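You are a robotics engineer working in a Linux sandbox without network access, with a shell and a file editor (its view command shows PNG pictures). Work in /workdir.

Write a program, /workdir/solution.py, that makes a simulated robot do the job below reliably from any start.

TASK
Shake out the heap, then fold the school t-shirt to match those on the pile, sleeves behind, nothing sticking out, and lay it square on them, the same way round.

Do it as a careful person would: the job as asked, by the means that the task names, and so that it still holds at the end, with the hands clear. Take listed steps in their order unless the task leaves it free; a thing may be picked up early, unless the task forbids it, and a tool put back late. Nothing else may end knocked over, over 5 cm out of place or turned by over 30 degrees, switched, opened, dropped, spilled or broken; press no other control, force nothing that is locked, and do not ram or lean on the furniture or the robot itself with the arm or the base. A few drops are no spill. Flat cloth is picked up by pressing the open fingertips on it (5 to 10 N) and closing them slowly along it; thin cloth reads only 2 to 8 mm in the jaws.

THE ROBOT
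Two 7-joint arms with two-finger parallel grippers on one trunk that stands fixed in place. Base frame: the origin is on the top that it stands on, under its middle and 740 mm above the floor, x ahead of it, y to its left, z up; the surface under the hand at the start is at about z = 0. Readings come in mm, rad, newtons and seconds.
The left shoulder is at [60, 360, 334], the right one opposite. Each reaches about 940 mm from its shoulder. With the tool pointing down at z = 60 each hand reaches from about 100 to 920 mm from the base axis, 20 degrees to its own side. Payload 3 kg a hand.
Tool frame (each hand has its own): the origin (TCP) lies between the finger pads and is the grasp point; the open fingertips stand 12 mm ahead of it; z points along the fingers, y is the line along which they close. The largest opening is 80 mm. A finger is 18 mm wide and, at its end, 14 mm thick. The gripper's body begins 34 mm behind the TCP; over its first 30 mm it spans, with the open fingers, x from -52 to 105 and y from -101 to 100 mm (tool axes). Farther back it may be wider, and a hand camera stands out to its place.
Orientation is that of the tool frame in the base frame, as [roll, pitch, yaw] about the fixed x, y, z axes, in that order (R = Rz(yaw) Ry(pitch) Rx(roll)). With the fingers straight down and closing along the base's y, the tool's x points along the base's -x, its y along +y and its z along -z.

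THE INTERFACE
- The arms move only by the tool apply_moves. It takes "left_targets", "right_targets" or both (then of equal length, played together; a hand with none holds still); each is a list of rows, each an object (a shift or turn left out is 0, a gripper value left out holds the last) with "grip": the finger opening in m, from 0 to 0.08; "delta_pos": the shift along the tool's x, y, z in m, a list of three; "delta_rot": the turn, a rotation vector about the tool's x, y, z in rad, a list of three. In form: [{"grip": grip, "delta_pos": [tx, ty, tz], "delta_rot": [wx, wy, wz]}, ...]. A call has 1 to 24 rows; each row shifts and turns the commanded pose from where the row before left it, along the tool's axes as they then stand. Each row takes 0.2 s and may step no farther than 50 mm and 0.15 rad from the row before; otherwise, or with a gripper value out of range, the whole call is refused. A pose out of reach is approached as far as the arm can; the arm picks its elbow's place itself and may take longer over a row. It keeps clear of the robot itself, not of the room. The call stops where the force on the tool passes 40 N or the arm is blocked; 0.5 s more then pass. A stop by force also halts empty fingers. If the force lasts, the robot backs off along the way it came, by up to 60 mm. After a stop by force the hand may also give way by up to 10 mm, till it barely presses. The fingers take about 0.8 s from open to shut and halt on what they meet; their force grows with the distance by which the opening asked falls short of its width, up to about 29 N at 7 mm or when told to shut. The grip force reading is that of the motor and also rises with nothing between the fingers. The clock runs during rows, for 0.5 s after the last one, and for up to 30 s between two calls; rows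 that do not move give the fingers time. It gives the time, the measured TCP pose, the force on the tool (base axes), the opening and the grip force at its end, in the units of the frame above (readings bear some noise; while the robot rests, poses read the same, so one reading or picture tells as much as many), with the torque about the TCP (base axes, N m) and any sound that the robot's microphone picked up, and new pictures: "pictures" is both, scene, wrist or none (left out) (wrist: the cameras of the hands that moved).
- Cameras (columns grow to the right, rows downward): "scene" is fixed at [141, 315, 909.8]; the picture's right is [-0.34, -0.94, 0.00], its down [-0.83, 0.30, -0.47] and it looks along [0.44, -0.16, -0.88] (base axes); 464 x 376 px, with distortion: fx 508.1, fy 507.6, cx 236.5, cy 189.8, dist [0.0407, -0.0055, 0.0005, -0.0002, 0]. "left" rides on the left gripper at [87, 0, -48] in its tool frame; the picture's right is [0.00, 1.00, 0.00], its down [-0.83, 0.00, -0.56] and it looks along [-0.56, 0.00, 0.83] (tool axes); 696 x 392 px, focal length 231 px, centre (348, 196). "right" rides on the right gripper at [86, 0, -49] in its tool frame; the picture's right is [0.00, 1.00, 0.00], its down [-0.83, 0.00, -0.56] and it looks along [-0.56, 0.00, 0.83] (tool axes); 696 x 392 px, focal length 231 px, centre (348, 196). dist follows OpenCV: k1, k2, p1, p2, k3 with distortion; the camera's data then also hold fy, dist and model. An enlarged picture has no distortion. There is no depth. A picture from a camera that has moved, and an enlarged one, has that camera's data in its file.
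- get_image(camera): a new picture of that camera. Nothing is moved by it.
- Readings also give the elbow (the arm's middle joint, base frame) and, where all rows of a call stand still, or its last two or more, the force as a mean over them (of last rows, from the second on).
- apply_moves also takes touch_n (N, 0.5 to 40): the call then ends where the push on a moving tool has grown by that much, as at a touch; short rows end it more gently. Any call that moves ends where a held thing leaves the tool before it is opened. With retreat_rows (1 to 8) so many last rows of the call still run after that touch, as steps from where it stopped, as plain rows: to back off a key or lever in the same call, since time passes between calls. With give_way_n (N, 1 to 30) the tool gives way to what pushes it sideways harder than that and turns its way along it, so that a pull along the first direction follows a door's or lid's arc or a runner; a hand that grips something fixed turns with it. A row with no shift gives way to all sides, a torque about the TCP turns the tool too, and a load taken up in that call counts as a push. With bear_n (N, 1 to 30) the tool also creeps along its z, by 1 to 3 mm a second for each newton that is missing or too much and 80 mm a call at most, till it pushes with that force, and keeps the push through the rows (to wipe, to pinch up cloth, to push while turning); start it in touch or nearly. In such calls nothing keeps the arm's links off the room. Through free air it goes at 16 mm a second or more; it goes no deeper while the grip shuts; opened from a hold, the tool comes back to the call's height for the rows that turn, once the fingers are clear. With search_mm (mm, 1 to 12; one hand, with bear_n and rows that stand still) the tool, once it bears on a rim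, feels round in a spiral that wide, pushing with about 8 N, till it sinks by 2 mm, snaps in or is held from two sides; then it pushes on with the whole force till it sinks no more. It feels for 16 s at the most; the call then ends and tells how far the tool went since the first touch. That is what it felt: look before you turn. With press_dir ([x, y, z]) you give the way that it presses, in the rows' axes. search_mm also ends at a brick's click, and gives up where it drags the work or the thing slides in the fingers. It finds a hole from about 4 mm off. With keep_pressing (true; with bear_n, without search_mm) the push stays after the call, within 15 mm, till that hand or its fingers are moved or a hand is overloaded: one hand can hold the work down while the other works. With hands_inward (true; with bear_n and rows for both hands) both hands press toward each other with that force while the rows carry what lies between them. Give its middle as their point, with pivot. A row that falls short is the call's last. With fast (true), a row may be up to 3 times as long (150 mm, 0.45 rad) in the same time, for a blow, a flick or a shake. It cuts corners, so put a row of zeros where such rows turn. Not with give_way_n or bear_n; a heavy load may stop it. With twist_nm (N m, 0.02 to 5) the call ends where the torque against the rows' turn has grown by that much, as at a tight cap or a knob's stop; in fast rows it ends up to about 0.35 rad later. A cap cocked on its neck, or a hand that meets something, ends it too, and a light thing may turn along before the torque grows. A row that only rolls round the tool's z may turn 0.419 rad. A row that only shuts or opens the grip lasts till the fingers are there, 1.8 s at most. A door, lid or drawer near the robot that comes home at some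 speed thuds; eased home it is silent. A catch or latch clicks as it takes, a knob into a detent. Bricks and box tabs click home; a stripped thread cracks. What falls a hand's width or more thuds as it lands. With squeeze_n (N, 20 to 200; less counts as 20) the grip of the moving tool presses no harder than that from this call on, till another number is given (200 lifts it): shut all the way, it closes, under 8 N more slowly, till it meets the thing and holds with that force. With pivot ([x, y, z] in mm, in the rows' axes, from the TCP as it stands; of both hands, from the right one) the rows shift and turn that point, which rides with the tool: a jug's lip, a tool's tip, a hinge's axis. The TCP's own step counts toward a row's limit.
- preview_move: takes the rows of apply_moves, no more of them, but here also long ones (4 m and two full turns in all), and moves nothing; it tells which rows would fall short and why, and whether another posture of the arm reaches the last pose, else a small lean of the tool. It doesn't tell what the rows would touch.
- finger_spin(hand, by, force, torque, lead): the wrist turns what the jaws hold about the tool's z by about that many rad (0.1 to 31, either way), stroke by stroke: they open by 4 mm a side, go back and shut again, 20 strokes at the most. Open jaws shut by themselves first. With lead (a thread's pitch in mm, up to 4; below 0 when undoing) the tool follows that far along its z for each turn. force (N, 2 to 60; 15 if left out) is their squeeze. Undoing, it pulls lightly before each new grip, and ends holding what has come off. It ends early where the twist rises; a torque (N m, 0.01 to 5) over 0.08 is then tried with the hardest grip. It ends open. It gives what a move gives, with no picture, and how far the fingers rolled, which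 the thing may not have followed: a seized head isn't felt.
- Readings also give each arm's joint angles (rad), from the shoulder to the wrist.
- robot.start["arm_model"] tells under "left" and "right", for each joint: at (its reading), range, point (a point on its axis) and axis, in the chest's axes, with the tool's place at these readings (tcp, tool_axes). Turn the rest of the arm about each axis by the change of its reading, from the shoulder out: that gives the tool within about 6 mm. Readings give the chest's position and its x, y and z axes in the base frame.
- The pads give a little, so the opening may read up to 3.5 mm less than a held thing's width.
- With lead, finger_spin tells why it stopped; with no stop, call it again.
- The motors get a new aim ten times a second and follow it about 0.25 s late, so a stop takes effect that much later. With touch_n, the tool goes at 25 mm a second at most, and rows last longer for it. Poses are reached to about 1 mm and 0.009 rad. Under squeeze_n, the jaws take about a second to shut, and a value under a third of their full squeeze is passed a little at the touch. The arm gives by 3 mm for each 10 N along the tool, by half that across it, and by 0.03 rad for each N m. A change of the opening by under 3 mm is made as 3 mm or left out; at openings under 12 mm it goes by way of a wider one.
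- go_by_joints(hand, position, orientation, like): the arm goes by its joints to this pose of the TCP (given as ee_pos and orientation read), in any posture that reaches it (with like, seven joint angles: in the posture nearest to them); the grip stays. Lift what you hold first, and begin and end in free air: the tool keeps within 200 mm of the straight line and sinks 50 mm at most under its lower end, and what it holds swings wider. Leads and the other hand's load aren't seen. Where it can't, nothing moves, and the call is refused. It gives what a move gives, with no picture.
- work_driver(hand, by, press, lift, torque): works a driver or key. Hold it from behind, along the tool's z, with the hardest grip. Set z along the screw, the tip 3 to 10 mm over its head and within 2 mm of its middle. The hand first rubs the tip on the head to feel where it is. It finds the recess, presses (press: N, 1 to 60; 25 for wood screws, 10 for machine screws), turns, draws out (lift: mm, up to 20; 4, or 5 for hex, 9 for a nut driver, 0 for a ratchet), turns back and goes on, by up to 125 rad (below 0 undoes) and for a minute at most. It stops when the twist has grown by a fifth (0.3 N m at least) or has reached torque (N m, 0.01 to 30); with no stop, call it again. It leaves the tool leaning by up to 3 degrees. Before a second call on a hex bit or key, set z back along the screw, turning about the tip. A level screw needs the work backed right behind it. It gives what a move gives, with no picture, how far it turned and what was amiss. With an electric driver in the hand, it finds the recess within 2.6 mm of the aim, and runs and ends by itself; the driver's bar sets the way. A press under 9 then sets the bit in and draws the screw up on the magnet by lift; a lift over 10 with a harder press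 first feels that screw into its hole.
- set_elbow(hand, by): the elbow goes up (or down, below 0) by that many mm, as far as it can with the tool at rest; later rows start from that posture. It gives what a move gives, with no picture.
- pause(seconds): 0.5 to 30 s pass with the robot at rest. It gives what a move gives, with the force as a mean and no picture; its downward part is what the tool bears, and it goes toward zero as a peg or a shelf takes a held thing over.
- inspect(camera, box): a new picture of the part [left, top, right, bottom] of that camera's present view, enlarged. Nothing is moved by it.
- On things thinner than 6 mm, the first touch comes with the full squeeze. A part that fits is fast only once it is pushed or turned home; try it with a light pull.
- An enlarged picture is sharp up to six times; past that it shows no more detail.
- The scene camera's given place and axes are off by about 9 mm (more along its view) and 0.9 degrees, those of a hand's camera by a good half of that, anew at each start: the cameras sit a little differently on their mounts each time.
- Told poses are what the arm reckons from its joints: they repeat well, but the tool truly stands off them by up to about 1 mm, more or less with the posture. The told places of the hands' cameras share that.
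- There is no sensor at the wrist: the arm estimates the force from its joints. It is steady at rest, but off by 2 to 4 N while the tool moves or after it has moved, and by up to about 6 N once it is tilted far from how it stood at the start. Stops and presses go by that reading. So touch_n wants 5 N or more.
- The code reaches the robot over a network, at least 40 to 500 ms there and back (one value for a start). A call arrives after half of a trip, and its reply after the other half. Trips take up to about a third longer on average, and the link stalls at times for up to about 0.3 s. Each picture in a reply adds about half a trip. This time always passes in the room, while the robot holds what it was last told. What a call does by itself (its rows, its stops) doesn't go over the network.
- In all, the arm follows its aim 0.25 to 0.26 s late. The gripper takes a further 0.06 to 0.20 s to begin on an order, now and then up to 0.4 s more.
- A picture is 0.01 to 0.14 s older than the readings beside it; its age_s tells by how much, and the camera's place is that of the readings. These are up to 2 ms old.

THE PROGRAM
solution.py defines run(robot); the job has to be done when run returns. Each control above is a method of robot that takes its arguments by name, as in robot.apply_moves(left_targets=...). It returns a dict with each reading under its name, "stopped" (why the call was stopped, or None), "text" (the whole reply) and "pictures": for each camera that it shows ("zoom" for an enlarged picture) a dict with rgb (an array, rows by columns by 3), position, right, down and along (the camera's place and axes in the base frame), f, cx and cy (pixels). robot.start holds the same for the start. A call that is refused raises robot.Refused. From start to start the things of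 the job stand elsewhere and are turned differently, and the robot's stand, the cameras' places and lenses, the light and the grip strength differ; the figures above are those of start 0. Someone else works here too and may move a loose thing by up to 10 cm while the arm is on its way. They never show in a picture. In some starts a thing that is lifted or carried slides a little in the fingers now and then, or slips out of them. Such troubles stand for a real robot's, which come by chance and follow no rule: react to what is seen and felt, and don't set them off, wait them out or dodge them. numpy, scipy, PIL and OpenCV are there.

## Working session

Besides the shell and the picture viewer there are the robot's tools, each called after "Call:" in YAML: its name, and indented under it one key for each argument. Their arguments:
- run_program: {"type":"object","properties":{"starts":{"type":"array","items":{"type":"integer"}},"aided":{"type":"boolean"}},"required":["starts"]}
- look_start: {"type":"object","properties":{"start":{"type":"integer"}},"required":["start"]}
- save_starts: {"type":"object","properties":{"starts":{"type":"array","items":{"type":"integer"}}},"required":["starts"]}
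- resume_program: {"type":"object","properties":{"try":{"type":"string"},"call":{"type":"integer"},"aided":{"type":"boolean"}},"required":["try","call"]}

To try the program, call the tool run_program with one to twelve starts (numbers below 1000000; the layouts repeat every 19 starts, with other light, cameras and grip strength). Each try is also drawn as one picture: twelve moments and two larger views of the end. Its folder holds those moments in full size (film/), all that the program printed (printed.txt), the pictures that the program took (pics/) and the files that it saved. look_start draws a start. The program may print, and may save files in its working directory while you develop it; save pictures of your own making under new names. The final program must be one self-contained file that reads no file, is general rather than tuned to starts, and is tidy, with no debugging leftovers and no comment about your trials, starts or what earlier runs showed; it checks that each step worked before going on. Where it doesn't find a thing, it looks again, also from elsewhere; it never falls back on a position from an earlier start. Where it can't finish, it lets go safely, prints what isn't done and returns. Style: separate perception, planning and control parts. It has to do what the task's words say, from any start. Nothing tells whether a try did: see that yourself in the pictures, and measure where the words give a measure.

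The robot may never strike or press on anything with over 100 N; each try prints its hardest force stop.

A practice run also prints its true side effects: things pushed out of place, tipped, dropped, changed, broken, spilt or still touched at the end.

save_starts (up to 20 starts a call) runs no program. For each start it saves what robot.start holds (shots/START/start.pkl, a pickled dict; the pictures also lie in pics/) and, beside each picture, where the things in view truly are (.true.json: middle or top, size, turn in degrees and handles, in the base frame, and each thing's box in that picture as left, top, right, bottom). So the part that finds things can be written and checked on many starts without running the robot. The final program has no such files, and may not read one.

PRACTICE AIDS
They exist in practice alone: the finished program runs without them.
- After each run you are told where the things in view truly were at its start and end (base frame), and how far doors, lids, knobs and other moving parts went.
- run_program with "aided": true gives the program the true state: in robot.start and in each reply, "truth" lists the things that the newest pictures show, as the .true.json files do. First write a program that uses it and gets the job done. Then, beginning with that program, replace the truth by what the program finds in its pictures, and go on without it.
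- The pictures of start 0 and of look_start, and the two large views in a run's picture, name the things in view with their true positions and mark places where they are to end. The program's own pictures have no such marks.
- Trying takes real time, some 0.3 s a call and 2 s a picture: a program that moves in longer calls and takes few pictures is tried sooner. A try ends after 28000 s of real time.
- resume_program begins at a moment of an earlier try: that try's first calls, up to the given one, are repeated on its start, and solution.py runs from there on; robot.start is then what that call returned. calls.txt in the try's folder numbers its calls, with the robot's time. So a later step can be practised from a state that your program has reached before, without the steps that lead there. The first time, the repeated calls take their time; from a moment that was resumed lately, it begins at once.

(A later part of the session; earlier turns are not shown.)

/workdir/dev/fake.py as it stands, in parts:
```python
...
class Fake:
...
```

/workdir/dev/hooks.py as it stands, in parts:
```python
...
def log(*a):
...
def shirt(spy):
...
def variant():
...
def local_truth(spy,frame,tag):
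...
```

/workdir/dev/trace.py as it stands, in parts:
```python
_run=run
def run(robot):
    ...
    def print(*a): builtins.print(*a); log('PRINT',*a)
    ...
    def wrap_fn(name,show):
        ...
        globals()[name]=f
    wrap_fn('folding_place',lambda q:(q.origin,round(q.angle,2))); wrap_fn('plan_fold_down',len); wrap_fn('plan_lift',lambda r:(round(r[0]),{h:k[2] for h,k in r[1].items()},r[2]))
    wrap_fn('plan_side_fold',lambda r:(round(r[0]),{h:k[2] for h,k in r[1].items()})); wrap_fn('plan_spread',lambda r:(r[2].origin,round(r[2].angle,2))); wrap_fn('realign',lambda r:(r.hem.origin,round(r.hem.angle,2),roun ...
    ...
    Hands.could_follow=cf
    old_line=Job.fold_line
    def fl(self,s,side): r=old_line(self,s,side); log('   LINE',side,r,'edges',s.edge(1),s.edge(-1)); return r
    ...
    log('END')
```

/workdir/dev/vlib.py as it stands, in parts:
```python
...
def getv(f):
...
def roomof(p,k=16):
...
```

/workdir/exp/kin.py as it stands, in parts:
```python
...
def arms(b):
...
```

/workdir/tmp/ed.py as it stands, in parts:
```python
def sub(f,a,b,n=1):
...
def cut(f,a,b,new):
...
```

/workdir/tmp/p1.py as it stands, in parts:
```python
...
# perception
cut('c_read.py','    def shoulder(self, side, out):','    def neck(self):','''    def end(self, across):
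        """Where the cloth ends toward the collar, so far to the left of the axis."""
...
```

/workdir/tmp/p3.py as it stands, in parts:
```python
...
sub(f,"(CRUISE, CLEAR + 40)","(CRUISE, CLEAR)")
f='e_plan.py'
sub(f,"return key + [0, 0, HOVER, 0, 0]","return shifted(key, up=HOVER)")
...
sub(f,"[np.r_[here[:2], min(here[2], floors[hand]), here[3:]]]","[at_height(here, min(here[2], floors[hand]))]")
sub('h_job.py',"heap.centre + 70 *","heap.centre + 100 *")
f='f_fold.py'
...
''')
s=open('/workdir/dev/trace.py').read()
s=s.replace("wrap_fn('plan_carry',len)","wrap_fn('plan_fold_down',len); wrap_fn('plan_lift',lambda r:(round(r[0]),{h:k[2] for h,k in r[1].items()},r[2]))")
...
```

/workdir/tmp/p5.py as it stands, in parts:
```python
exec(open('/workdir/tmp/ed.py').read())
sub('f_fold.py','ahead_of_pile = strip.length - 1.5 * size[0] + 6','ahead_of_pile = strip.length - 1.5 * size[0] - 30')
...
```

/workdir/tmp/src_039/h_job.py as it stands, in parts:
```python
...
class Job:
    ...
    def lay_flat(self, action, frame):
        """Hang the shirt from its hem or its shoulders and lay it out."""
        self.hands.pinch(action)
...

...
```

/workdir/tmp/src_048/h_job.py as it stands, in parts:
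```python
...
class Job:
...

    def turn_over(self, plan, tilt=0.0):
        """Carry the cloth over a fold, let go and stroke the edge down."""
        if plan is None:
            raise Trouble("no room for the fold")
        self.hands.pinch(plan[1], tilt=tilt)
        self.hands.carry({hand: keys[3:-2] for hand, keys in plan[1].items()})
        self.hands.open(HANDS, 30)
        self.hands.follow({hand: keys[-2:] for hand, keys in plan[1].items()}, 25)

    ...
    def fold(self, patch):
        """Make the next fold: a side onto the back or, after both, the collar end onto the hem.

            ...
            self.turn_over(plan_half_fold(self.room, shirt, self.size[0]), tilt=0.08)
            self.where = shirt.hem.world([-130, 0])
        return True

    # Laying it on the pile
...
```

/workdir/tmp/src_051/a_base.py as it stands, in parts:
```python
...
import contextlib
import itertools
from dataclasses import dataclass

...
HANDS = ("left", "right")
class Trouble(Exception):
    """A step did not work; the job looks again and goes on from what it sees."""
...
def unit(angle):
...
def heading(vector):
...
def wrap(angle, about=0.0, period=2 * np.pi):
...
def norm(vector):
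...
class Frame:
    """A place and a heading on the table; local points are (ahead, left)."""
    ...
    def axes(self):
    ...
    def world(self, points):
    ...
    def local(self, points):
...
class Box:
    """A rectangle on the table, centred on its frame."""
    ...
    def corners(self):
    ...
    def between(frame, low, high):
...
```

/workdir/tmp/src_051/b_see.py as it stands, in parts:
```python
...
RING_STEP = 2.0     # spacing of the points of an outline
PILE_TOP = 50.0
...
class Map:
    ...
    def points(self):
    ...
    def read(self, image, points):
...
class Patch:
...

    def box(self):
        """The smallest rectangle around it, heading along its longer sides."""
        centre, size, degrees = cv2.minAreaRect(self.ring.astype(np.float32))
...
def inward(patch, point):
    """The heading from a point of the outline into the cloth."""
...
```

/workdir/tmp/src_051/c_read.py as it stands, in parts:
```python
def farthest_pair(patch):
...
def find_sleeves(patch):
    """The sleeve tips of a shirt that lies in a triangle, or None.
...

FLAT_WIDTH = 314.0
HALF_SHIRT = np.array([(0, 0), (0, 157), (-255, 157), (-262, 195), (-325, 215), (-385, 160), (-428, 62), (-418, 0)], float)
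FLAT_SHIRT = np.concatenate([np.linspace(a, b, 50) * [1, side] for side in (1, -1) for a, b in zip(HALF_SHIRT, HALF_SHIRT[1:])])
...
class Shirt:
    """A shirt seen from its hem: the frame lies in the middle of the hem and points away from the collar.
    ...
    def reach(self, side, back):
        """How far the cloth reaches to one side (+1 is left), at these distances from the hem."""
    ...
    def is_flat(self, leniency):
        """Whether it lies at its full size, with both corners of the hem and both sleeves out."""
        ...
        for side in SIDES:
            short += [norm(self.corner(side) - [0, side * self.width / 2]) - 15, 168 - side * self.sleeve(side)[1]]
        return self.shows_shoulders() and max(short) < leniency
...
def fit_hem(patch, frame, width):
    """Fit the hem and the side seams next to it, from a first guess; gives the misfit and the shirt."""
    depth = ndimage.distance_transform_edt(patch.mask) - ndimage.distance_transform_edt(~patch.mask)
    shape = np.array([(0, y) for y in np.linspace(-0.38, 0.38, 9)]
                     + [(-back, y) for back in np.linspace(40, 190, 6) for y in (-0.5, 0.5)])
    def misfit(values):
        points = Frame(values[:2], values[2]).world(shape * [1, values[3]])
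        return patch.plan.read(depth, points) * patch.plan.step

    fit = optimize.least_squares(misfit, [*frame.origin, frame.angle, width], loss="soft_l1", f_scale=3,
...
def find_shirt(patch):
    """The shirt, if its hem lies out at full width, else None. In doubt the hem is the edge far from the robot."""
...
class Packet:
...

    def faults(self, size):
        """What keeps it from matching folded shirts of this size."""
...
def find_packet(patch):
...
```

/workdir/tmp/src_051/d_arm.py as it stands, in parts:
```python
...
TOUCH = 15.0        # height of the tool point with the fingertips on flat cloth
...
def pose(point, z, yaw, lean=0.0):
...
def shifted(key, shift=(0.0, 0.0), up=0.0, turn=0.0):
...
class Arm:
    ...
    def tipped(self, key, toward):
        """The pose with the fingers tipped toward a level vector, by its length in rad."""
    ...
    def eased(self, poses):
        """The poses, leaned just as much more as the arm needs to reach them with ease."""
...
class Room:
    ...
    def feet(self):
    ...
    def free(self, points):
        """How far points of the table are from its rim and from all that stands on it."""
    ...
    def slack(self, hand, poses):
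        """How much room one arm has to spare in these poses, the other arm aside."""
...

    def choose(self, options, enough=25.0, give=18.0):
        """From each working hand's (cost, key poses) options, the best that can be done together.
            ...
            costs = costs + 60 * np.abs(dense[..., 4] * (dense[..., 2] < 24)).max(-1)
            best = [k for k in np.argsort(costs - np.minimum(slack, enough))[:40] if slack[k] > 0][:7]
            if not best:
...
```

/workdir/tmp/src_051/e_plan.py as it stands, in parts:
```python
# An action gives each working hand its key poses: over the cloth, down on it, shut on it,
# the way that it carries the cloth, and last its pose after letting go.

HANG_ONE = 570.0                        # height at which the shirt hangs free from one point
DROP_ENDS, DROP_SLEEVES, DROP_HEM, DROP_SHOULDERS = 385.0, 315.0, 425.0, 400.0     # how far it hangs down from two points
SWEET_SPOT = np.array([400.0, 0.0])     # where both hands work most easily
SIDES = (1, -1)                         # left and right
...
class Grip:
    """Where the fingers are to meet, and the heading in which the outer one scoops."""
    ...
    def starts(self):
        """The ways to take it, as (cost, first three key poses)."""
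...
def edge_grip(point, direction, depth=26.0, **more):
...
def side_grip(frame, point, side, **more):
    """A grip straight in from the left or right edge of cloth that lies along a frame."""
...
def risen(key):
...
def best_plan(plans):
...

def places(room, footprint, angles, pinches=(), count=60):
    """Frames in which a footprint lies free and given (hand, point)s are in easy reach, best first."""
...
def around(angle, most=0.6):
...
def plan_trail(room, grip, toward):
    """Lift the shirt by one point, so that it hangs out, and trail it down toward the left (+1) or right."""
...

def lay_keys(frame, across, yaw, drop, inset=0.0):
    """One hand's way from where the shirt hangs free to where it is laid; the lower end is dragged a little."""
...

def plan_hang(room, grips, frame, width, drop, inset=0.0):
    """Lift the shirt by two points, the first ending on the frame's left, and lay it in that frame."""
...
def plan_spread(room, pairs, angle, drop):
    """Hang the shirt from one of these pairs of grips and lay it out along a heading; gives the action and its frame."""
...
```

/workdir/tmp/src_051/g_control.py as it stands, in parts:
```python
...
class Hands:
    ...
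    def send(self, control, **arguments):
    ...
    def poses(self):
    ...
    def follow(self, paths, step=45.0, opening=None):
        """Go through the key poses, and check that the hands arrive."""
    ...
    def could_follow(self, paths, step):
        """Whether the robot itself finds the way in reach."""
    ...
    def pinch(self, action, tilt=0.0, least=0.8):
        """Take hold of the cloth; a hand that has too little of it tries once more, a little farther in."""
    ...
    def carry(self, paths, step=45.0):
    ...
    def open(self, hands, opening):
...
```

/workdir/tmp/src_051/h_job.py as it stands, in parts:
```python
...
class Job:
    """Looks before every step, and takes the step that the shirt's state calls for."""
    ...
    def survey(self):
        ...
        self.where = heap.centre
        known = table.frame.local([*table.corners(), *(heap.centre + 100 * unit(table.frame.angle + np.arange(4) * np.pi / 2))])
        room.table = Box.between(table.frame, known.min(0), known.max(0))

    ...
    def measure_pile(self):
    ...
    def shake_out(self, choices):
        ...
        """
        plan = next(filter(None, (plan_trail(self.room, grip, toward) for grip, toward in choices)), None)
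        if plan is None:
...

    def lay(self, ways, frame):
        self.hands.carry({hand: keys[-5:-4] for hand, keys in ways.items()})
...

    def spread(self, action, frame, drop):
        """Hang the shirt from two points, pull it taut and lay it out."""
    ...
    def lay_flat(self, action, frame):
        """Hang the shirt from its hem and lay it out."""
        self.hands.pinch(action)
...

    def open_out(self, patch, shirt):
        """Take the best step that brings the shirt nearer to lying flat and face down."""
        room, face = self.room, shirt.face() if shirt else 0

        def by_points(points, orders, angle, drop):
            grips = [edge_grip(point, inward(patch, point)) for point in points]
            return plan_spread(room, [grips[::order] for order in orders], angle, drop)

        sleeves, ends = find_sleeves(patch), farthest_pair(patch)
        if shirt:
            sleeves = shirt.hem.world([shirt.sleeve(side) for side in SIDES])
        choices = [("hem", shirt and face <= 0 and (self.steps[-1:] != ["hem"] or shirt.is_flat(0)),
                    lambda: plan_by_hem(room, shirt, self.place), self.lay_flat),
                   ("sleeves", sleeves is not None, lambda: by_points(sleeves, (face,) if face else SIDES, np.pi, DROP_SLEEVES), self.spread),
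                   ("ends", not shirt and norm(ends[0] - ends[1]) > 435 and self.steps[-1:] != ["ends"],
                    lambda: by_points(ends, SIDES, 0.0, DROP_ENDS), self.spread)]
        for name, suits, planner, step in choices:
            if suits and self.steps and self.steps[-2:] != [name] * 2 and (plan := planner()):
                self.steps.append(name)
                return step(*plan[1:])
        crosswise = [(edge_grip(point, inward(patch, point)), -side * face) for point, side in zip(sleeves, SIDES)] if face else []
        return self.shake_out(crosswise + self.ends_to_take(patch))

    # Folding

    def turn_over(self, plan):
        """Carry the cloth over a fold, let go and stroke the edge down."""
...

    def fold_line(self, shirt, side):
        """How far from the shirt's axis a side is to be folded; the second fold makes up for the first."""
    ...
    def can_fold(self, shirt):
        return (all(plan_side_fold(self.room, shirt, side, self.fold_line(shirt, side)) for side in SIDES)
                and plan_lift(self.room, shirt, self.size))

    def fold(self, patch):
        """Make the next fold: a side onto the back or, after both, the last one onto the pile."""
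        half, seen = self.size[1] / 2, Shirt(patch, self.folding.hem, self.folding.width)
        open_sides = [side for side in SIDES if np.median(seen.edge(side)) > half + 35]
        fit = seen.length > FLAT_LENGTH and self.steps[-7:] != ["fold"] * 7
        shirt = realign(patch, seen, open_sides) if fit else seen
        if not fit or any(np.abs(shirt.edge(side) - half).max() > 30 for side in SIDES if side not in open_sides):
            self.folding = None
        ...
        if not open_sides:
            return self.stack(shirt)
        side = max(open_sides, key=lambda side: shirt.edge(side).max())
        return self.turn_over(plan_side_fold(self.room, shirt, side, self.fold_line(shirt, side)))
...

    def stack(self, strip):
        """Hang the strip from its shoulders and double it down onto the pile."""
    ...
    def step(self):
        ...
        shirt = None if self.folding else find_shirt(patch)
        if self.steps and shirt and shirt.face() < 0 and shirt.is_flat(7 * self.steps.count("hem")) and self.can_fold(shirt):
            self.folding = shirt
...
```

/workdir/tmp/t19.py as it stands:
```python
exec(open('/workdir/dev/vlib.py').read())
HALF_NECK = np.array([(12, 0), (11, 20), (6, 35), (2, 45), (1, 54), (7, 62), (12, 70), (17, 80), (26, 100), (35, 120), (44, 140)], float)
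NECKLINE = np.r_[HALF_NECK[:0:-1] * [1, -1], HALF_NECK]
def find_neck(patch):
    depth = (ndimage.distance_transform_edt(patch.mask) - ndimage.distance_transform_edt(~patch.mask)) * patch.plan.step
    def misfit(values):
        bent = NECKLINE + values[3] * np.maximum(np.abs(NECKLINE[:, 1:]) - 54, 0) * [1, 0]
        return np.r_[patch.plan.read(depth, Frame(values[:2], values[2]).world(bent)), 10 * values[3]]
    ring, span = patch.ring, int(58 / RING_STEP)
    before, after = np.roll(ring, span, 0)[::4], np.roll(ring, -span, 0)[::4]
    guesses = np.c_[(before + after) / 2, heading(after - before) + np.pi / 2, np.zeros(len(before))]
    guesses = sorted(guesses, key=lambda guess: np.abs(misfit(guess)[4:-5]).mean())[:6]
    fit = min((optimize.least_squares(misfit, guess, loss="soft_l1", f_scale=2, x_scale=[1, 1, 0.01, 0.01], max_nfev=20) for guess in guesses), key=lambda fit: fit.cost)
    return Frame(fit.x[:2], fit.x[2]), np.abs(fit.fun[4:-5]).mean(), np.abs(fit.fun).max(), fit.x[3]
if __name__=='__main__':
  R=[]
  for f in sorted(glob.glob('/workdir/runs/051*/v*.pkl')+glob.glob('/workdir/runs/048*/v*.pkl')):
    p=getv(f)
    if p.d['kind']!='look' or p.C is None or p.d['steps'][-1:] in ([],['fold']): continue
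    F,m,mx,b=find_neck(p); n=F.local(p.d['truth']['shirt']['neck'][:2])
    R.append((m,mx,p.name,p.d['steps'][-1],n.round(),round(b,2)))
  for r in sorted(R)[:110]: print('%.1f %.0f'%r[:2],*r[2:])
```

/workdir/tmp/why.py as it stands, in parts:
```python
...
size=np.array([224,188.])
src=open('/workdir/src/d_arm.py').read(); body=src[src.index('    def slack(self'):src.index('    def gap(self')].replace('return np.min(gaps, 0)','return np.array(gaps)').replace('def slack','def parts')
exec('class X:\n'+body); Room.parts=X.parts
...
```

```bash
cd /workdir; cat > tmp/p6.py <<'E'
exec(open('/workdir/tmp/ed.py').read())
# perception: neck
sub('b_see.py','''    def box(self):
        """The smallest''','''    @functools.cached_property
    def depths(self):
        return (ndimage.distance_transform_edt(self.mask) - ndimage.distance_transform_edt(~self.mask)) * self.plan.step

    def depth(self, points):
        """How far points lie inside the outline."""
        return self.plan.read(self.depths, points)

    def box(self):
        """The smallest''')
sub('a_base.py','import itertools\n','import functools\nimport itertools\n')
sub('c_read.py','''    depth = ndimage.distance_transform_edt(patch.mask) - ndimage.distance_transform_edt(~patch.mask)
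    shape''','''    shape''')
sub('c_read.py','''        points = Frame(values[:2], values[2]).world(shape * [1, values[3]])
        return patch.plan.read(depth, points) * patch.plan.step
''','''        return patch.depth(Frame(values[:2], values[2]).world(shape * [1, values[3]]))
''')
sub('c_read.py','''FLAT_WIDTH = 314.0
''','''HALF_NECK = np.array([(12, 0), (11, 20), (6, 35), (2, 45), (1, 54), (7, 62), (12, 70), (17, 80), (26, 100), (35, 120), (44, 140)], float)
NECKLINE = np.r_[HALF_NECK[:0:-1] * [1, -1], HALF_NECK]


def find_neck(patch):
    """A frame between the tips of the collar that points down the body, if collar and shoulders lie out; else None."""
    def misfit(values):
        sloped = NECKLINE + values[3] * np.maximum(np.abs(NECKLINE[:, 1:]) - 54, 0) * [1, 0]
        return np.r_[patch.depth(Frame(values[:2], values[2]).world(sloped)), 10 * values[3]]

    before, after = (np.roll(patch.ring, int(way * 58 / RING_STEP), 0)[::4] for way in (1, -1))
    guesses = np.c_[(before + after) / 2, heading(after - before) + np.pi / 2, np.zeros(len(before))]
    guesses = sorted(guesses, key=lambda guess: np.abs(misfit(guess)[4:-5]).mean())[:6]
    fit = min((optimize.least_squares(misfit, guess, loss="soft_l1", f_scale=2, x_scale=[1, 1, 0.01, 0.01], max_nfev=20)
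               for guess in guesses), key=lambda fit: fit.cost)
    fine = np.abs(fit.fun[4:-5]).mean() < 2.7 and np.abs(fit.fun).max() < 9 and abs(fit.x[3]) < 0.16
    return Frame(fit.x[:2], wrap(fit.x[2])) if fine else None


def chest_face(patch, neck):
    """+1 if the print shows on the chest below this neck, else -1."""
    marks = neck.local(np.concatenate(patch.marks()))
    return 1 if (np.abs(marks - [140, 0]).max(-1) < 85).sum() * patch.plan.step ** 2 > 80 else -1


FLAT_WIDTH = 314.0
''')
sub('c_read.py','''            short += [norm(self.corner(side) - [0, side * self.width / 2]) - 15,''','''            short += [norm(self.corner(side) - [0, side * self.width / 2]) - 25,''')

# lay with a sweep
cut('e_plan.py','def lay_keys','def plan_hang','''def stroked(key, toward, by):
    """Key poses in which the opened fingers stroke on over a turned-up edge, to lay it down, and rise."""
    swept = shifted(key, by * unit(heading(toward)), 12)
    return [swept, risen(swept)]


def lay_keys(frame, across, yaw, drop, inset=0.0):
    """One hand's way from where the shirt hangs free to where it is laid; the lower end is dragged a little."""
    keys = [pose(frame.world([x, across]), z, yaw) for x, z in ((-drop - 20, drop + 35), (-drop + 60, drop - 45), (-130, 145))]
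    down, closing = pose(frame.world([0, across - np.sign(across) * inset]), 24, yaw), unit(yaw + np.pi / 2)
    return keys + [down] + stroked(down, closing * np.sign(closing @ (down[:2] - frame.world([-150, 0]))), 20)


''')
sub('e_plan.py','DROP_ENDS, DROP_SLEEVES, DROP_HEM, DROP_SHOULDERS = 385.0, 315.0, 425.0, 400.0','DROP_ENDS, DROP_SLEEVES, DROP_HEM, DROP_SHOULDERS = 385.0, 325.0, 425.0, 385.0')
sub('e_plan.py',"# the way that it carries the cloth, and last its pose after letting go.","# the way that it carries the cloth, and last its two poses after letting go.")

open('/workdir/src/f_fold.py','w').write('''

# The shirt is folded face down, hem away from the robot: first each side onto the back, then the collar end
# onto the hem, which turns the front up. That packet is hung from its open end and laid on the pile.

HEM_GRIP = 20.0         # how far from the hem the shirt is taken at its corners
SHOULDER_GRIP = 140.0   # how far from its middle the shirt is taken at its shoulders
HANDS_APART = 134.0     # how near the hands may come, side by side
BEND = 14.0             # the length of cloth that the last fold takes up


def plan_hang_near(room, grips, frame, drop):
    """Hang the shirt from two grips and lay it in a frame, or as near to that as the hands can."""
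    for ahead, left in ((0, 0), (-10, 0), (10, 0), (-10, 20), (-10, -20), (-25, 0)):
        near = Frame(frame.world([ahead, left]), frame.angle)
        plan = plan_hang(room, grips, near, norm(grips[0].point - grips[1].point), drop)
        if plan:
            return plan[0] - abs(ahead), plan[1], near
    return None


def plan_by_hem(room, shirt, place):
    """Hang the shirt from the corners of its hem and lay it out."""
    grips = [edge_grip(shirt.hem.world(shirt.corner(side)), shirt.hem.angle + np.pi + side * np.pi / 4, depth=30, leeway=np.pi / 4)
             for side in SIDES]
    return plan_hang_near(room, grips, Frame(place.world([-HEM_GRIP, 0]), place.angle), DROP_HEM)


def plan_by_shoulders(room, neck, face, place):
    """Hang the shirt from its shoulders and lay it out face down."""
    back = np.interp(SHOULDER_GRIP, *HALF_NECK.T[::-1])
    grips = [edge_grip(neck.world([back, side * SHOULDER_GRIP]), neck.angle - side * 0.4, depth=24, leeway=1.08) for side in SIDES[::face]]
    return plan_hang_near(room, grips, Frame(place.world([back + 22 - FULL_LENGTH, 0]), place.angle + np.pi), DROP_SHOULDERS)


def arc(key, end, rise, sweep, roundness=1.0):
    """Key poses that carry an edge over a fold, set it down at the end point and stroke on over it."""
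    t, span = np.linspace(0, 1, 9)[1:], end - key[:3]
    shares = roundness * (1 - np.cos(np.pi * t)) / 2 + (1 - roundness) * t
    keys = [shifted(key, span[:2] * share, span[2] * share + rise * up) for share, up in zip(shares, np.sin(np.pi * t))]
    return keys + stroked(keys[-1], span, sweep)


def plan_side_fold(room, shirt, side, line):
    """Fold one side onto the back, so far from the shirt's axis, by a point near the hem and by the sleeve.

    A hand whose fingers close along the edge may lean inward, to keep clear of what lies beside the shirt.
    """
    hem, corner, sleeve = shirt.hem, shirt.corner(side), shirt.sleeve(side)
    back = HEM_GRIP - min(corner[0], 0)
    sleeve = [sleeve[0] + 8, side * shirt.reach(side, -sleeve[0] - 8)]
    choices = [[(0.0, side_grip(hem, (-back, side * max(shirt.reach(side, back + 6), abs(corner[1]))), side, depth=24, leeway=0.5, opening=36))],
               [(0.2 * (depth - 26), side_grip(hem, sleeve, side, depth=depth, leeway=np.pi / 2, opening=40))
                for depth in np.arange(26, max(abs(sleeve[1]) - 170, 27), 18)]]
    outward, plans = side * hem.axes[1], []
    for hands in (HANDS, HANDS[::-1]):
        options = {hand: [] for hand in hands}
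        for hand, grips, sweep in zip(hands, choices, (25.0, 0.0)):
            for extra, grip in grips:
                back, out = hem.local(grip.point)
                end = np.r_[hem.world([back, 2 * side * line - out]), 25]
                for cost, keys in grip.starts():
                    keys += arc(keys[2], end, 0.4 * norm(end[:2] - grip.point), sweep)
                    options[hand].append((cost / 2 + extra, keys))
                    if abs(unit(keys[0][3]) @ outward) > 0.9:
                        ahead = unit(keys[0][3]) * np.sign(unit(keys[0][3]) @ outward)
                        options[hand].append((cost / 2 + extra - 9, [room.arms[hand].tipped(key, 0.2 * ahead) for key in keys]))
        plans.append(room.choose(options, 15))
    return best_plan(plans)


def side_by_side(left, right):
    """Two places across a strip, moved apart as far as the hands need."""
    return np.array([left, right]) + np.array(SIDES) * max(HANDS_APART - left + right, 0) / 2


def plan_half_fold(room, strip, size):
    """Turn the collar end of the strip over onto the hem end, so that the packet gets this size.

    Where it would lie too near the table's rim to be picked up, the hands first drag the strip toward them.
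    Where the shoulders lie near the foot of one arm, both hands lean away from it.
    """
    hem = strip.hem
    fold = size[0] + BEND / 2 - strip.length
    across = side_by_side(*(side * min(strip.reach(side, strip.length - 55) - 16, 80.0) for side in SIDES))
    backs = [max(strip.end(y), 4 - strip.length) + 28 for y in across]
    aside = np.sign(hem.world([backs[0], 0])[1]) * hem.axes[1]
    for drag, lean in sorted(itertools.product((0, 15, 30, 45, 60, 80), (0, 0.12, 0.24)), key=lambda choice: choice[0] + 150 * choice[1]):
        packet = Box.between(hem, [fold - drag - BEND / 2, -size[1] / 2], [fold - drag + size[0] + 4, size[1] / 2])
        if not plan_lift(room, packet, strip.length):
            continue
        options = {hand: [] for hand in HANDS}
        for (hand, arm), back, y in zip(room.arms.items(), backs, across):
            start, end = hem.world([[back - drag, y], [2 * fold - back - drag, y]])
            for cost, keys in Grip(hem.world([back, y]), hem.angle, leeway=0.27, opening=42, height=TOUCH + 3).starts():
                keys.append(pose(start, 30, keys[2][3]))
                leaning = [arm.tipped(key, lean * aside) for key in keys]
                for sweep in (42, 25):
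                    way = arc(keys[3], np.r_[end, 36], 0.42 * norm(end - start), sweep, 0.6)
                    options[hand].append((cost + drag / 10 - sweep / 4, leaning + way))
        plan = room.choose(options, 15, give=30)
        if plan:
            return plan
    return None


def plan_lift(room, packet, length):
    """Take all layers of a packet, folded from a strip of this length, at its open end; hang it over the pile.

    Gives also how far it hangs down.
    """
    frame, pile, half = packet.frame, room.pile.frame, packet.size[0] / 2
    hem = np.clip(length - BEND - 3 * half, half - 45, half)
    hold, turn = hem - 24, wrap(pile.angle - frame.angle)
    drop, options = half + hold, {}
    for hand, y in zip(HANDS, side_by_side(*(side * (packet.size[1] / 2 - 22) for side in SIDES))):
        options[hand] = []
        for cost, keys in Grip(frame.world([hold, y]), frame.angle + np.pi, leeway=0, opening=half + 10 - hold, height=TOUCH + 6).starts():
            keys += [pose(frame.world([hold - back, y]), z, keys[2][3]) for back, z in ((15, 70), (60, 150), (110, PILE_TOP + drop + 45))]
            last = pose(pile.world([20, y]), PILE_TOP + drop + 45, keys[2][3] + turn)
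            options[hand] += [(cost + 10 * back, keys + [room.arms[hand].tipped(last, -back * pile.axes[0])]) for back in (0, 0.3, 0.6)]
    plan = room.choose(options, 15, give=40)
    return plan and (*plan, drop)


def folding_place(room, size):
    """The frame for the hem of the flat shirt that leaves the hands most room for all folds."""
    def shirt_at(hem):
        return Shirt(None, hem, FLAT_WIDTH)

    planners = [lambda hem: plan_side_fold(room, shirt_at(hem), -1, size[1] / 2),
                lambda hem: plan_side_fold(room, shirt_at(hem), 1, size[1] / 2),
                lambda hem: plan_by_shoulders(room, Frame(hem.world([40 - FULL_LENGTH, 0]), hem.angle), -1, hem),
                lambda hem: plan_half_fold(room, shirt_at(hem), size)]
    pinches = [("left", (0, 135)), ("right", (0, -135)), ("left", (-400, 78)), ("right", (-400, -78))]
    rated = []
    for hem in places(room, FLAT_SHIRT[::25], around(0.0, 0.3), pinches, count=50):
        merits = [plan[0] for plan in itertools.takewhile(bool, (planner(hem) for planner in planners))]
        if len(merits) == len(planners):
            rated.append((min(merits) + 0.1 * sum(merits) - 10 * abs(hem.angle) + min(room.free(hem.world(FLAT_SHIRT)).min(), 20) / 2, hem))
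        if len(rated) == 10:
            break
    if not rated:
        raise Trouble("no room on the table to lay the shirt out")
    return best_plan(rated)[1]


def plan_lay_on_pile(room, holding, length, drop):
    """Ways to set the hanging packet's fold on the near end of the pile and lay it down from there, best first.

    Near the fold the hands tip their fingers toward it and toward each other, to make room for the arms.
    """
    pile, half, plans = room.pile.frame, length / 2, []
    across = pile.local([holding[hand][:2] for hand in HANDS])[:, 1]
    for short, give in itertools.product((10, 22, 36), (15, 40, 70)):
        heel = short - half
        way = [(heel, drop + 38, 1.0), (heel, drop + 10, 1.0), (heel + 0.2 * drop, 0.88 * drop + 16, 1.0),
               (0.6 * drop - half, 0.63 * drop + 30, 0.7), (0.87 * drop - half, 0.34 * drop + 34, 0.3), (drop - half, 38, 0.0)]
        options = {hand: [] for hand in HANDS}
        for (hand, y), back, inward_by in itertools.product(zip(HANDS, across), (0.0, 0.3, 0.6, 0.85), (0.0, 0.2, 0.4, 0.6)):
            keys = [room.arms[hand].tipped(pose(pile.world([x, y]), PILE_TOP + z, holding[hand][3]),
                                           [-back * share, -np.sign(y) * inward_by * max(share, 0.5)] @ pile.axes) for x, z, share in way]
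            options[hand].append((short / 3 + give / 20 + 2 * back + 5 * inward_by, [holding[hand]] + keys + stroked(keys[-1], pile.axes[0], 42)))
        plans.append(room.choose(options, 12, give, keep=16))
    return [{hand: keys[1:] for hand, keys in ways.items()} for _, ways in sorted(filter(None, plans), key=lambda plan: -plan[0])]
''')
sub('c_read.py','FLAT_WIDTH = 314.0\n','FLAT_WIDTH, FULL_LENGTH = 314.0, 428.0\n')
sub('d_arm.py','def choose(self, options, enough=25.0, give=18.0):','def choose(self, options, enough=25.0, give=18.0, keep=7):')
sub('d_arm.py','if slack[k] > 0][:7]','if slack[k] > 0][:keep]')

# job
sub('h_job.py','''        known = table.frame.local([*table.corners(), *(heap.centre + 100 * unit(table.frame.angle + np.arange(4) * np.pi / 2))])
''','''        square = unit(table.frame.angle + np.arange(4) * np.pi / 2)
        known = table.frame.local(np.concatenate([table.corners(), heap.centre + 100 * square, *(foot + 75 * square for foot in room.feet())]))
''')
cut('h_job.py','    def lay(self, ways, frame)','    def spread(','''    def put_down(self, ways, step=45.0):
        """Carry the cloth to where it is to lie, let go and stroke its edge down."""
        self.hands.carry({hand: keys[:-2] for hand, keys in ways.items()}, step)
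        self.hands.open(HANDS, 30)
        self.hands.follow({hand: keys[-2:] for hand, keys in ways.items()}, 25)

    def lay(self, ways, frame):
        self.hands.carry({hand: keys[-6:-5] for hand, keys in ways.items()})
        self.where = frame.world([-180, 0])
        self.put_down({hand: keys[-5:] for hand, keys in ways.items()})

''')
sub('h_job.py','"""Hang the shirt from its hem and lay it out."""','"""Hang the shirt from its hem or its shoulders and lay it out."""')
cut('h_job.py','    def open_out(','    # Folding','''    def open_out(self, patch, shirt):
        """Take the best step that brings the shirt nearer to lying flat and face down."""
        room, neck = self.room, find_neck(patch)
        face = chest_face(patch, neck) if neck else shirt.face() if shirt else 0

        def by_points(points, orders, angle, drop):
            return best_plan(plan_spread(room, [[edge_grip(point, inward(patch, point), depth) for point in points[::order]] for order in orders],
                                         angle, drop) for depth in depths)

        sleeves, ends = find_sleeves(patch), farthest_pair(patch)
        if shirt:
            sleeves = shirt.hem.world([shirt.sleeve(side) for side in SIDES])
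        choices = [("shoulders", neck, lambda: plan_by_shoulders(room, neck, face, self.place), self.lay_flat),
                   ("hem", shirt and face * np.cos(shirt.hem.angle) <= 0, lambda: plan_by_hem(room, shirt, self.place), self.lay_flat),
                   ("sleeves", sleeves is not None, lambda: by_points(sleeves, (face,) if shirt and face else SIDES, np.pi, DROP_SLEEVES), self.spread),
                   ("ends", not shirt and norm(ends[0] - ends[1]) > 435 and self.steps[-1:] != ["ends"],
                    lambda: by_points(ends, SIDES, 0.0, DROP_ENDS), self.spread)]
        for name, suits, planner, step in choices:
            if suits and self.steps and self.steps[-2:] != [name] * 2 and (plan := planner()):
                self.steps.append(name)
                return step(*plan[1:])
        crosswise = [(edge_grip(point, inward(patch, point)), -side * face) for point, side in zip(sleeves, SIDES)] if shirt and face else []
        return self.shake_out(crosswise + self.ends_to_take(patch))

''')
sub('h_job.py','''            return best_plan(plan_spread(room, [[edge_grip(point, inward(patch, point), depth) for point in points[::order]] for order in orders],
                                         angle, drop) for depth in depths)
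''','''            pairs = ([edge_grip(point, inward(patch, point), depth) for point in points] for depth in (26, 52))
            return first_plan(plan_spread(room, [pair[::order] for order in orders], angle, drop) for pair in pairs)
''')
sub('h_job.py','plan = next(filter(None, (plan_trail(self.room, grip, toward) for grip, toward in choices)), None)','plan = first_plan(plan_trail(self.room, grip, toward) for grip, toward in choices)')
sub('e_plan.py','def places(room','''def first_plan(plans):
    return next(filter(None, plans), None)


def places(room''')
cut('h_job.py','    def turn_over(','    def fold_line(','''    def turn_over(self, plan, tilt=0.0):
        """Take the cloth and carry it over a fold."""
        if plan is None:
            raise Trouble("no room for the fold")
        self.hands.pinch(plan[1], tilt)
        self.put_down({hand: keys[3:] for hand, keys in plan[1].items()})

''')
sub('h_job.py','and plan_lift(self.room, shirt, self.size))','and plan_half_fold(self.room, shirt, self.size))')
sub('h_job.py','''a side onto the back or, after both, the last one onto the pile.''','''a side onto the back or, after both, the collar end onto the hem.''')
sub('h_job.py','''        half, seen = self.size[1] / 2, Shirt(patch, self.folding.hem, self.folding.width)
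''','''        half, seen = self.size[1] / 2, Shirt(patch, self.folding.hem, self.folding.width)
        packet = find_packet(patch)
        if packet:
            return self.stack(packet.box, self.folding.length)
''')
sub('h_job.py','''            return self.stack(shirt)
''','''            self.where = shirt.hem.world([-130, 0])
            return self.turn_over(plan_half_fold(self.room, shirt, self.size), tilt=0.08)
''')
cut('h_job.py','    def stack(','    def faults(','''    def stack(self, packet, length):
        """Hang the packet from its open end and lay it on the pile."""
        self.measure_pile()
        plan = plan_lift(self.room, packet, length)
        if plan is None:
            self.folding = None
            raise Trouble("no way to lift the shirt onto the pile")
        _, action, drop = plan
        self.hands.pinch(action, tilt=0.12, least=2.8)
        self.hands.carry({hand: keys[3:] for hand, keys in action.items()}, 32)
        ways = plan_lay_on_pile(self.room, self.hands.poses(), packet.size[0], drop)
        way = first_plan(way for way in ways if self.hands.could_follow(way, 24))
        if way is None:
            self.hands.carry({hand: [*keys[5:2:-1], shifted(keys[2], up=10)] for hand, keys in action.items()}, 30)
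            raise Trouble("the arms can't reach down onto the pile")
        self.on_pile = True
        self.hands.carry({hand: keys[:1] for hand, keys in way.items()}, 20)
        self.hands.send("pause", seconds=1.0)
        self.put_down({hand: keys[1:] for hand, keys in way.items()}, 24)
        self.steps.append("stack")

''')
sub('h_job.py','''        if self.steps and shirt and shirt.face() < 0 and shirt.is_flat(7 * self.steps.count("hem")) and self.can_fold(shirt):''',
'''        lays = self.steps.count("hem") + self.steps.count("shoulders")
        if lays and shirt and shirt.face() < 0 and shirt.is_flat(6 * lays) and "shoulders" in self.steps[-3:] and self.can_fold(shirt):''')
E
python3 tmp/p6.py && ./mk.sh && cat > tmp/t4.py <<'E'
exec(open('/workdir/dev/vlib.py').read())
import re,sys
def getroom(k):
    room=roomof(getv(sorted(glob.glob(f'/workdir/runs/0*_start{k}/v01.pkl'))[-1]),k%19); table=room.table
    square = unit(table.frame.angle + np.arange(4) * np.pi / 2)
    known = table.frame.local(np.concatenate([table.corners(), *(foot + 75 * square for foot in room.feet())]))
    room.table = Box.between(table.frame, known.min(0), known.max(0)); return room
if __name__=='__main__':
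  for k in map(int,sys.argv[1:]) if sys.argv[1:] else (0,2,3,4,5,6,7,8,9,10,12,13,14,15,16,17,18):
    try: room=getroom(k)
    except Exception as e: print(k,'noroom'); continue
    t=time.time(); size=np.array([222,188.])
    try: P=folding_place(room,size)
    except Trouble as e: print(k,e); continue
    out=f"{k} rim {room.table.corners()[:,0].max():.0f} pile {room.pile.frame.origin} {room.pile.frame.angle:.2f} place {P.origin} {P.angle:.2f} free {room.free(P.world(FLAT_SHIRT)).min():.0f} t{time.time()-t:.1f}"
    S=Shirt(None,P,314)
    sf=[plan_side_fold(room,S,s,90) for s in SIDES]; hf=plan_half_fold(room,S,size); dp=plan_by_hem(room,S,P)
    out+=f" folds {[x and round(x[0]) for x in sf+[hf,dp]]} drag {norm(hf[1]['left'][3,:2]-hf[1]['left'][2,:2]):.0f}"
    pk=Box(Frame(P.world([-140,0]),P.angle),size); L=plan_lift(room,pk,428)
    if L:
        ways=plan_lay_on_pile(room,{h:k[-1] for h,k in L[1].items()},222,L[2]); out+=f" ways {len(ways)}"
        if ways: out+=f" heel {room.pile.frame.local(ways[0]['left'][0,:2])[0]+111:.0f} "+str([np.round(room.arms[h].eased(ways[0][h][1])[4:],2).tolist() for h in HANDS])
    print(out.replace('array','').replace('np.float64',''),flush=True)
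E
timeout 560 python3 tmp/t4.py
```

```text
0 rim 728 pile [ 312.9 -458.9] -0.15 place [588.8  52.6] 0.15 free 96 t5.0 folds [15, 15, 20, 15] drag 30 ways 9 heel 10 [[0.1, -0.56], [0.38, 0.47]]
2 rim 663 pile [ 313.3 -306.9] -0.23 place [535.4 134.4] 0.30 free 15 t12.9 folds [-4, 6, 2, -1] drag 45 ways 9 heel 10 [[-0.03, -0.36], [0.82, 0.22]]
3 rim 672 pile [ 286.3 -308.7] 0.29 place [576.7  30. ] 0.00 free 12 t18.3 folds [15, 8, -2, 9] drag 60 ways 9 heel 10 [[-0.47, -0.55], [0.62, 0.17]]
4 rim 665 pile [ 297.9 -291.2] 0.34 place [576.7  30. ] 0.00 free -4 t20.5 folds [15, 0, -5, 8] drag 60 ways 9 heel 10 [[-0.64, -0.2], [0.54, 0.0]]
5 rim 715 pile [ 342.5 -380.4] -0.06 place [606.7  -0. ] 0.00 free 45 t7.0 folds [15, 10, 11, 16] drag 45 ways 9 heel 10 [[-0.38, -0.13], [0.44, 0.18]]
6 rim 713 pile [ 350.8 -396.4] 0.23 place [558.8 -52.6] -0.15 free 66 t6.8 folds [15, 13, 23, 16] drag 15 ways 9 heel 10 [[-0.39, -0.61], [0.28, 0.28]]
7 rim 677 pile [ 306.7 -317.7] 0.12 place [573.8  97.6] 0.15 free 39 t15.3 folds [15, 10, 0, 11] drag 60 ways 9 heel 10 [[-0.17, -0.32], [0.63, 0.37]]
8 rim 665 pile [ 304.1 -487.9] 0.45 place [561.7  -0. ] 0.00 free 88 t15.8 folds [15, 5, 6, 10] drag 45 ways 8 heel 10 [[-0.68, -0.81], [0.59, 0.13]]
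9 rim 725 pile [ 335.7 -365.8] -0.02 place [603.8  52.6] 0.15 free 40 t6.2 folds [15, 12, 17, 17] drag 45 ways 9 heel 10 [[-0.38, -0.11], [0.47, 0.18]]
10 rim 715 pile [ 322.  -321.1] -0.05 place [591.7  30. ] 0.00 free 17 t5.8 folds [15, 9, 14, 21] drag 30 ways 9 heel 10 [[-0.29, -0.41], [0.6, -0.07]]
12 rim 670 pile [ 300.6 -490.9] -0.16 place [591.7  -0. ] 0.00 free 63 t14.9 folds [15, 11, 5, -2] drag 80 ways 6 heel 10 [[-0.09, -0.8], [0.3, 0.0]]
13 rim 675 pile [ 298.7 -345.6] -0.25 place [576.7  15. ] 0.00 free 13 t16.1 folds [15, 5, 8, 10] drag 60 ways 9 heel 22 [[-0.2, -0.46], [0.85, 0.0]]
14 rim 705 pile [ 316.9 -438.2] -0.51 place [606.7  30. ] 0.00 free 83 t7.3 folds [15, 15, 13, 10] drag 60 ways 9 heel 10 [[0.28, -0.42], [0.62, 0.14]]
15 rim 670 pile [ 305.4 -519.7] 0.18 place [591.7  -0. ] 0.00 free 63 t16.1 folds [15, 11, 5, -2] drag 80 ways 6 heel 22 [[-0.45, -0.6], [0.18, 0.08]]
16 rim 710 pile [ 313.7 -459.6] -0.13 place [588.8  52.6] 0.15 free 83 t7.5 folds [15, 15, 17, 8] drag 45 ways 9 heel 10 [[0.08, -0.56], [0.39, 0.46]]
17 rim 660 pile [ 265.3 -522.7] -0.13 place [591.7  -0. ] 0.00 free 53 t18.9 folds [15, 11, -1, -8] drag 80
18 rim 721 pile [ 313.  -416.4] 0.11 place [606.7  -0. ] 0.00 free 87 t7.3 folds [15, 10, 10, 7] drag 45 ways 9 heel 10 [[-0.32, -0.88], [0.35, 0.27]]
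```

```bash
cd /workdir; cat > tmp/p7.py <<'E'
exec(open('/workdir/tmp/ed.py').read())
sub('f_fold.py','''def plan_by_hem(room, shirt, place):
    """Hang the shirt from the corners of its hem and lay it out."""
    grips = [edge_grip(shirt.hem.world(shirt.corner(side)), shirt.hem.angle + np.pi + side * np.pi / 4, depth=30, leeway=np.pi / 4)
             for side in SIDES]
''','''def plan_by_hem(room, shirt, face, place):
    """Hang the shirt from the corners of its hem and lay it out, face down if its face is known."""
    grips = [edge_grip(shirt.hem.world(shirt.corner(side)), shirt.hem.angle + np.pi + side * np.pi / 4, depth=30, leeway=np.pi / 4)
             for side in SIDES[::-face or int(np.sign(np.cos(shirt.hem.angle)))]]
''')
sub('f_fold.py','back = np.interp(SHOULDER_GRIP, *HALF_NECK.T[::-1])','back = 0.45 * SHOULDER_GRIP - 19')
sub('h_job.py','("hem", shirt and face * np.cos(shirt.hem.angle) <= 0, lambda: plan_by_hem(room, shirt, self.place)','("hem", shirt, lambda: plan_by_hem(room, shirt, face, self.place)')
sub('f_fold.py','short / 3 + give / 20 + 2 * back + 5 * inward_by','short / 3 + give / 25 + 3 * back + 12 * inward_by')
sub('f_fold.py','room.choose(options, 12, give, keep=16)','room.choose(options, 9, give, keep=16)')
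s=open('/workdir/dev/trace.py').read()
s=s.replace("wrap_fn('plan_fold_down',len)","wrap_fn('plan_lay_on_pile',len); wrap_fn('plan_half_fold',lambda r:(round(r[0]),{h:k[2:4,:2] for h,k in r[1].items()})); wrap_fn('find_neck',lambda q:(q.origin,round(q.angle,2)))")
s=s.replace("""    old_line=Job.fold_line""","""    old_put=Job.put_down
    def put(self,ways,*a):
        if self.on_pile:
            for h in HANDS: spy.get_image(camera=h)
            local_truth(spy,self.room.pile.frame,'HANGING')
        return old_put(self,ways,*a)
    Job.put_down=put
    old_line=Job.fold_line""")
open('/workdir/dev/trace.py','w').write(s)
E
python3 tmp/p7.py; sed -i 's/plan_by_hem(room,S,P)/plan_by_hem(room,S,-1,P)/' tmp/t4.py; cat > exp/e41.py <<'E'
def main(spy):
    global TIME_ALLOWED, SHOULDER_GRIP
    TIME_ALLOWED=270
    v=variant(); SHOULDER_GRIP=(125.,150.)[v%2]; less=(0,11)[v//2%2]
    old=Job.measure_pile
    def mp(self): old(self); self.size=self.size-[less,0]
    Job.measure_pile=mp; log('GRIP',SHOULDER_GRIP,'less',less)
    _run(spy)
E
rm -rf tmp/var[0-9]*; ./mk.sh dev/hooks.py dev/trace.py exp/e41.py; cat dev/fake.py | head -50; timeout 300 python3 tmp/t4.py 3 8 12 14
```

```text
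# kinematic stand-in for offline checks of planning and control
class Fake:
    class Refused(Exception): pass
    def __init__(s,k=16):
        s.start=pickle.load(open(f'/workdir/shots/{k}/start.pkl','rb')); s.r=dict(s.start); s.r['text']=''; s.A={h:Arm(s.start,h) for h in HANDS}
    def apply_moves(s,**kw):
        r=dict(s.r)
        for h in HANDS:
            rows=kw.get(h+'_targets')
            if rows is None: continue
            assert 1<=len(rows)<=24
            p=np.array(r[h+'_ee_pos'],float); R=Rotation.from_euler('xyz',r[h+'_orientation']).as_matrix(); m=3 if kw.get('fast') else 1
            for row in rows:
                d=np.array(row.get('delta_pos',[0,0,0])); w=np.array(row.get('delta_rot',[0,0,0.])); assert norm(d)<=.05*m and norm(w)<=.15*m,(d,w)
                p=p+R@d*1000; R=R@Rotation.from_rotvec(w).as_matrix()
                if 'grip' in row: r[h+'_grip_width']=max(3,row['grip']*1000)
            r[h+'_ee_pos']=list(p); r[h+'_orientation']=list(Rotation.from_matrix(R).as_euler('xyz')); r[h+'_joint angles']=[0]*7
        r['time']+=0.5+0.2*max(len(kw.get(h+'_targets',[])) for h in HANDS); s.r=r; return r
3 rim 672 pile [ 286.3 -308.7] 0.29 place [576.7  30. ] 0.00 free 12 t18.7 folds [15, 8, -2, 9] drag 60 ways 9 heel 10 [[-0.47, -0.55], [0.63, 0.0]]
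8 rim 665 pile [ 304.1 -487.9] 0.45 place [561.7  -0. ] 0.00 free 88 t16.0 folds [15, 5, 6, 10] drag 45 ways 8 heel 10 [[-0.68, -0.81], [0.2, 0.04]]
12 rim 670 pile [ 300.6 -490.9] -0.16 place [591.7  -0. ] 0.00 free 63 t14.4 folds [15, 11, 5, -2] drag 80 ways 6 heel 10 [[-0.09, -0.8], [0.3, 0.0]]
14 rim 705 pile [ 316.9 -438.2] -0.51 place [606.7  30. ] 0.00 free 83 t7.3 folds [15, 15, 13, 10] drag 60 ways 9 heel 10 [[0.07, -0.35], [0.6, 0.0]]
```

```bash
cd /workdir; cat > tmp/dry.py <<'E'
exec(open('/workdir/tmp/t4.py').read().split("if __name__")[0]); exec(open('/workdir/dev/fake.py').read())
def ap(s,**kw):
    r=_ap(s,**kw); r['stopped']=None; return r
_ap=Fake.apply_moves; Fake.apply_moves=ap
Fake.preview_move=lambda s,**k:{'text':''}
Fake.pause=lambda s,**k:s.r
import functools
PL={}
for n in sys.argv[1:]:
    n,_,pre=n.partition(':')
    p=getv(f'/workdir/runs/{n}.pkl'); k=int(n.split('start')[1].split('/')[0]); job=Job(Fake(k%19)); room=getroom(k); job.room.table,job.room.pile=room.table,room.pile
    job.size=np.array([223,188.]); job.steps=list(p.d['steps']); job.place=PL.get(k) or PL.setdefault(k,folding_place(job.room,job.size)); job.look=lambda z=0:p; job.measure_pile=lambda:None; job.hands.straighten=lambda:None
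    if pre: q=getv(f'/workdir/runs/{n[:-3]}{pre}.pkl'); job.folding=find_shirt(q)
    t=time.time(); n0=len(job.steps)
    try: job.step()
    except Trouble as e: print('TROUBLE',e)
    print(n,job.steps[n0-1:],'cpu %.1f sim %.0f'%(time.time()-t,job.hands.reading['time']),flush=True)
E
timeout 560 python3 tmp/dry.py 051_start5/v03 051_start5/v04 051_start5/v05 051_start5/v08:v06 051_start14/v03 048_start16/v10:v07 051_start16/v07 051_start16/v10 051_start8/v07 051_start8/v05 051_start8/v03 051_start17/v02 051_start2/v07 051_start2/v05 051_start2/v03 051_start3/v03 051_start3/v05
```

```text
051_start5/v03 ['ends', 'shoulders'] cpu 0.4 sim 20
051_start5/v04 ['sleeves', 'hem'] cpu 0.4 sim 16
051_start5/v05 ['hem', 'shoulders'] cpu 0.4 sim 17
051_start5/v08 ['fold', 'fold'] cpu 0.2 sim 18
051_start14/v03 ['ends', 'shoulders'] cpu 0.5 sim 16
048_start16/v10 ['fold', 'stack'] cpu 0.9 sim 20
051_start16/v07 ['ends', 'sleeves'] cpu 0.4 sim 20
051_start16/v10 ['ends', 'hem'] cpu 0.4 sim 19
051_start8/v07 ['ends', 'shoulders'] cpu 0.5 sim 18
051_start8/v05 ['hem', 'shoulders'] cpu 0.5 sim 17
051_start8/v03 ['ends', 'shoulders'] cpu 0.6 sim 18
051_start17/v02 ['shake', 'shoulders'] cpu 0.4 sim 16
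051_start2/v07 ['ends', 'shoulders'] cpu 0.5 sim 18
051_start2/v05 ['hem', 'shoulders'] cpu 0.5 sim 17
051_start2/v03 ['ends', 'hem'] cpu 0.4 sim 18
051_start3/v03 ['ends', 'shoulders'] cpu 0.5 sim 19
051_start3/v05 ['hem', 'shoulders'] cpu 0.5 sim 17
```

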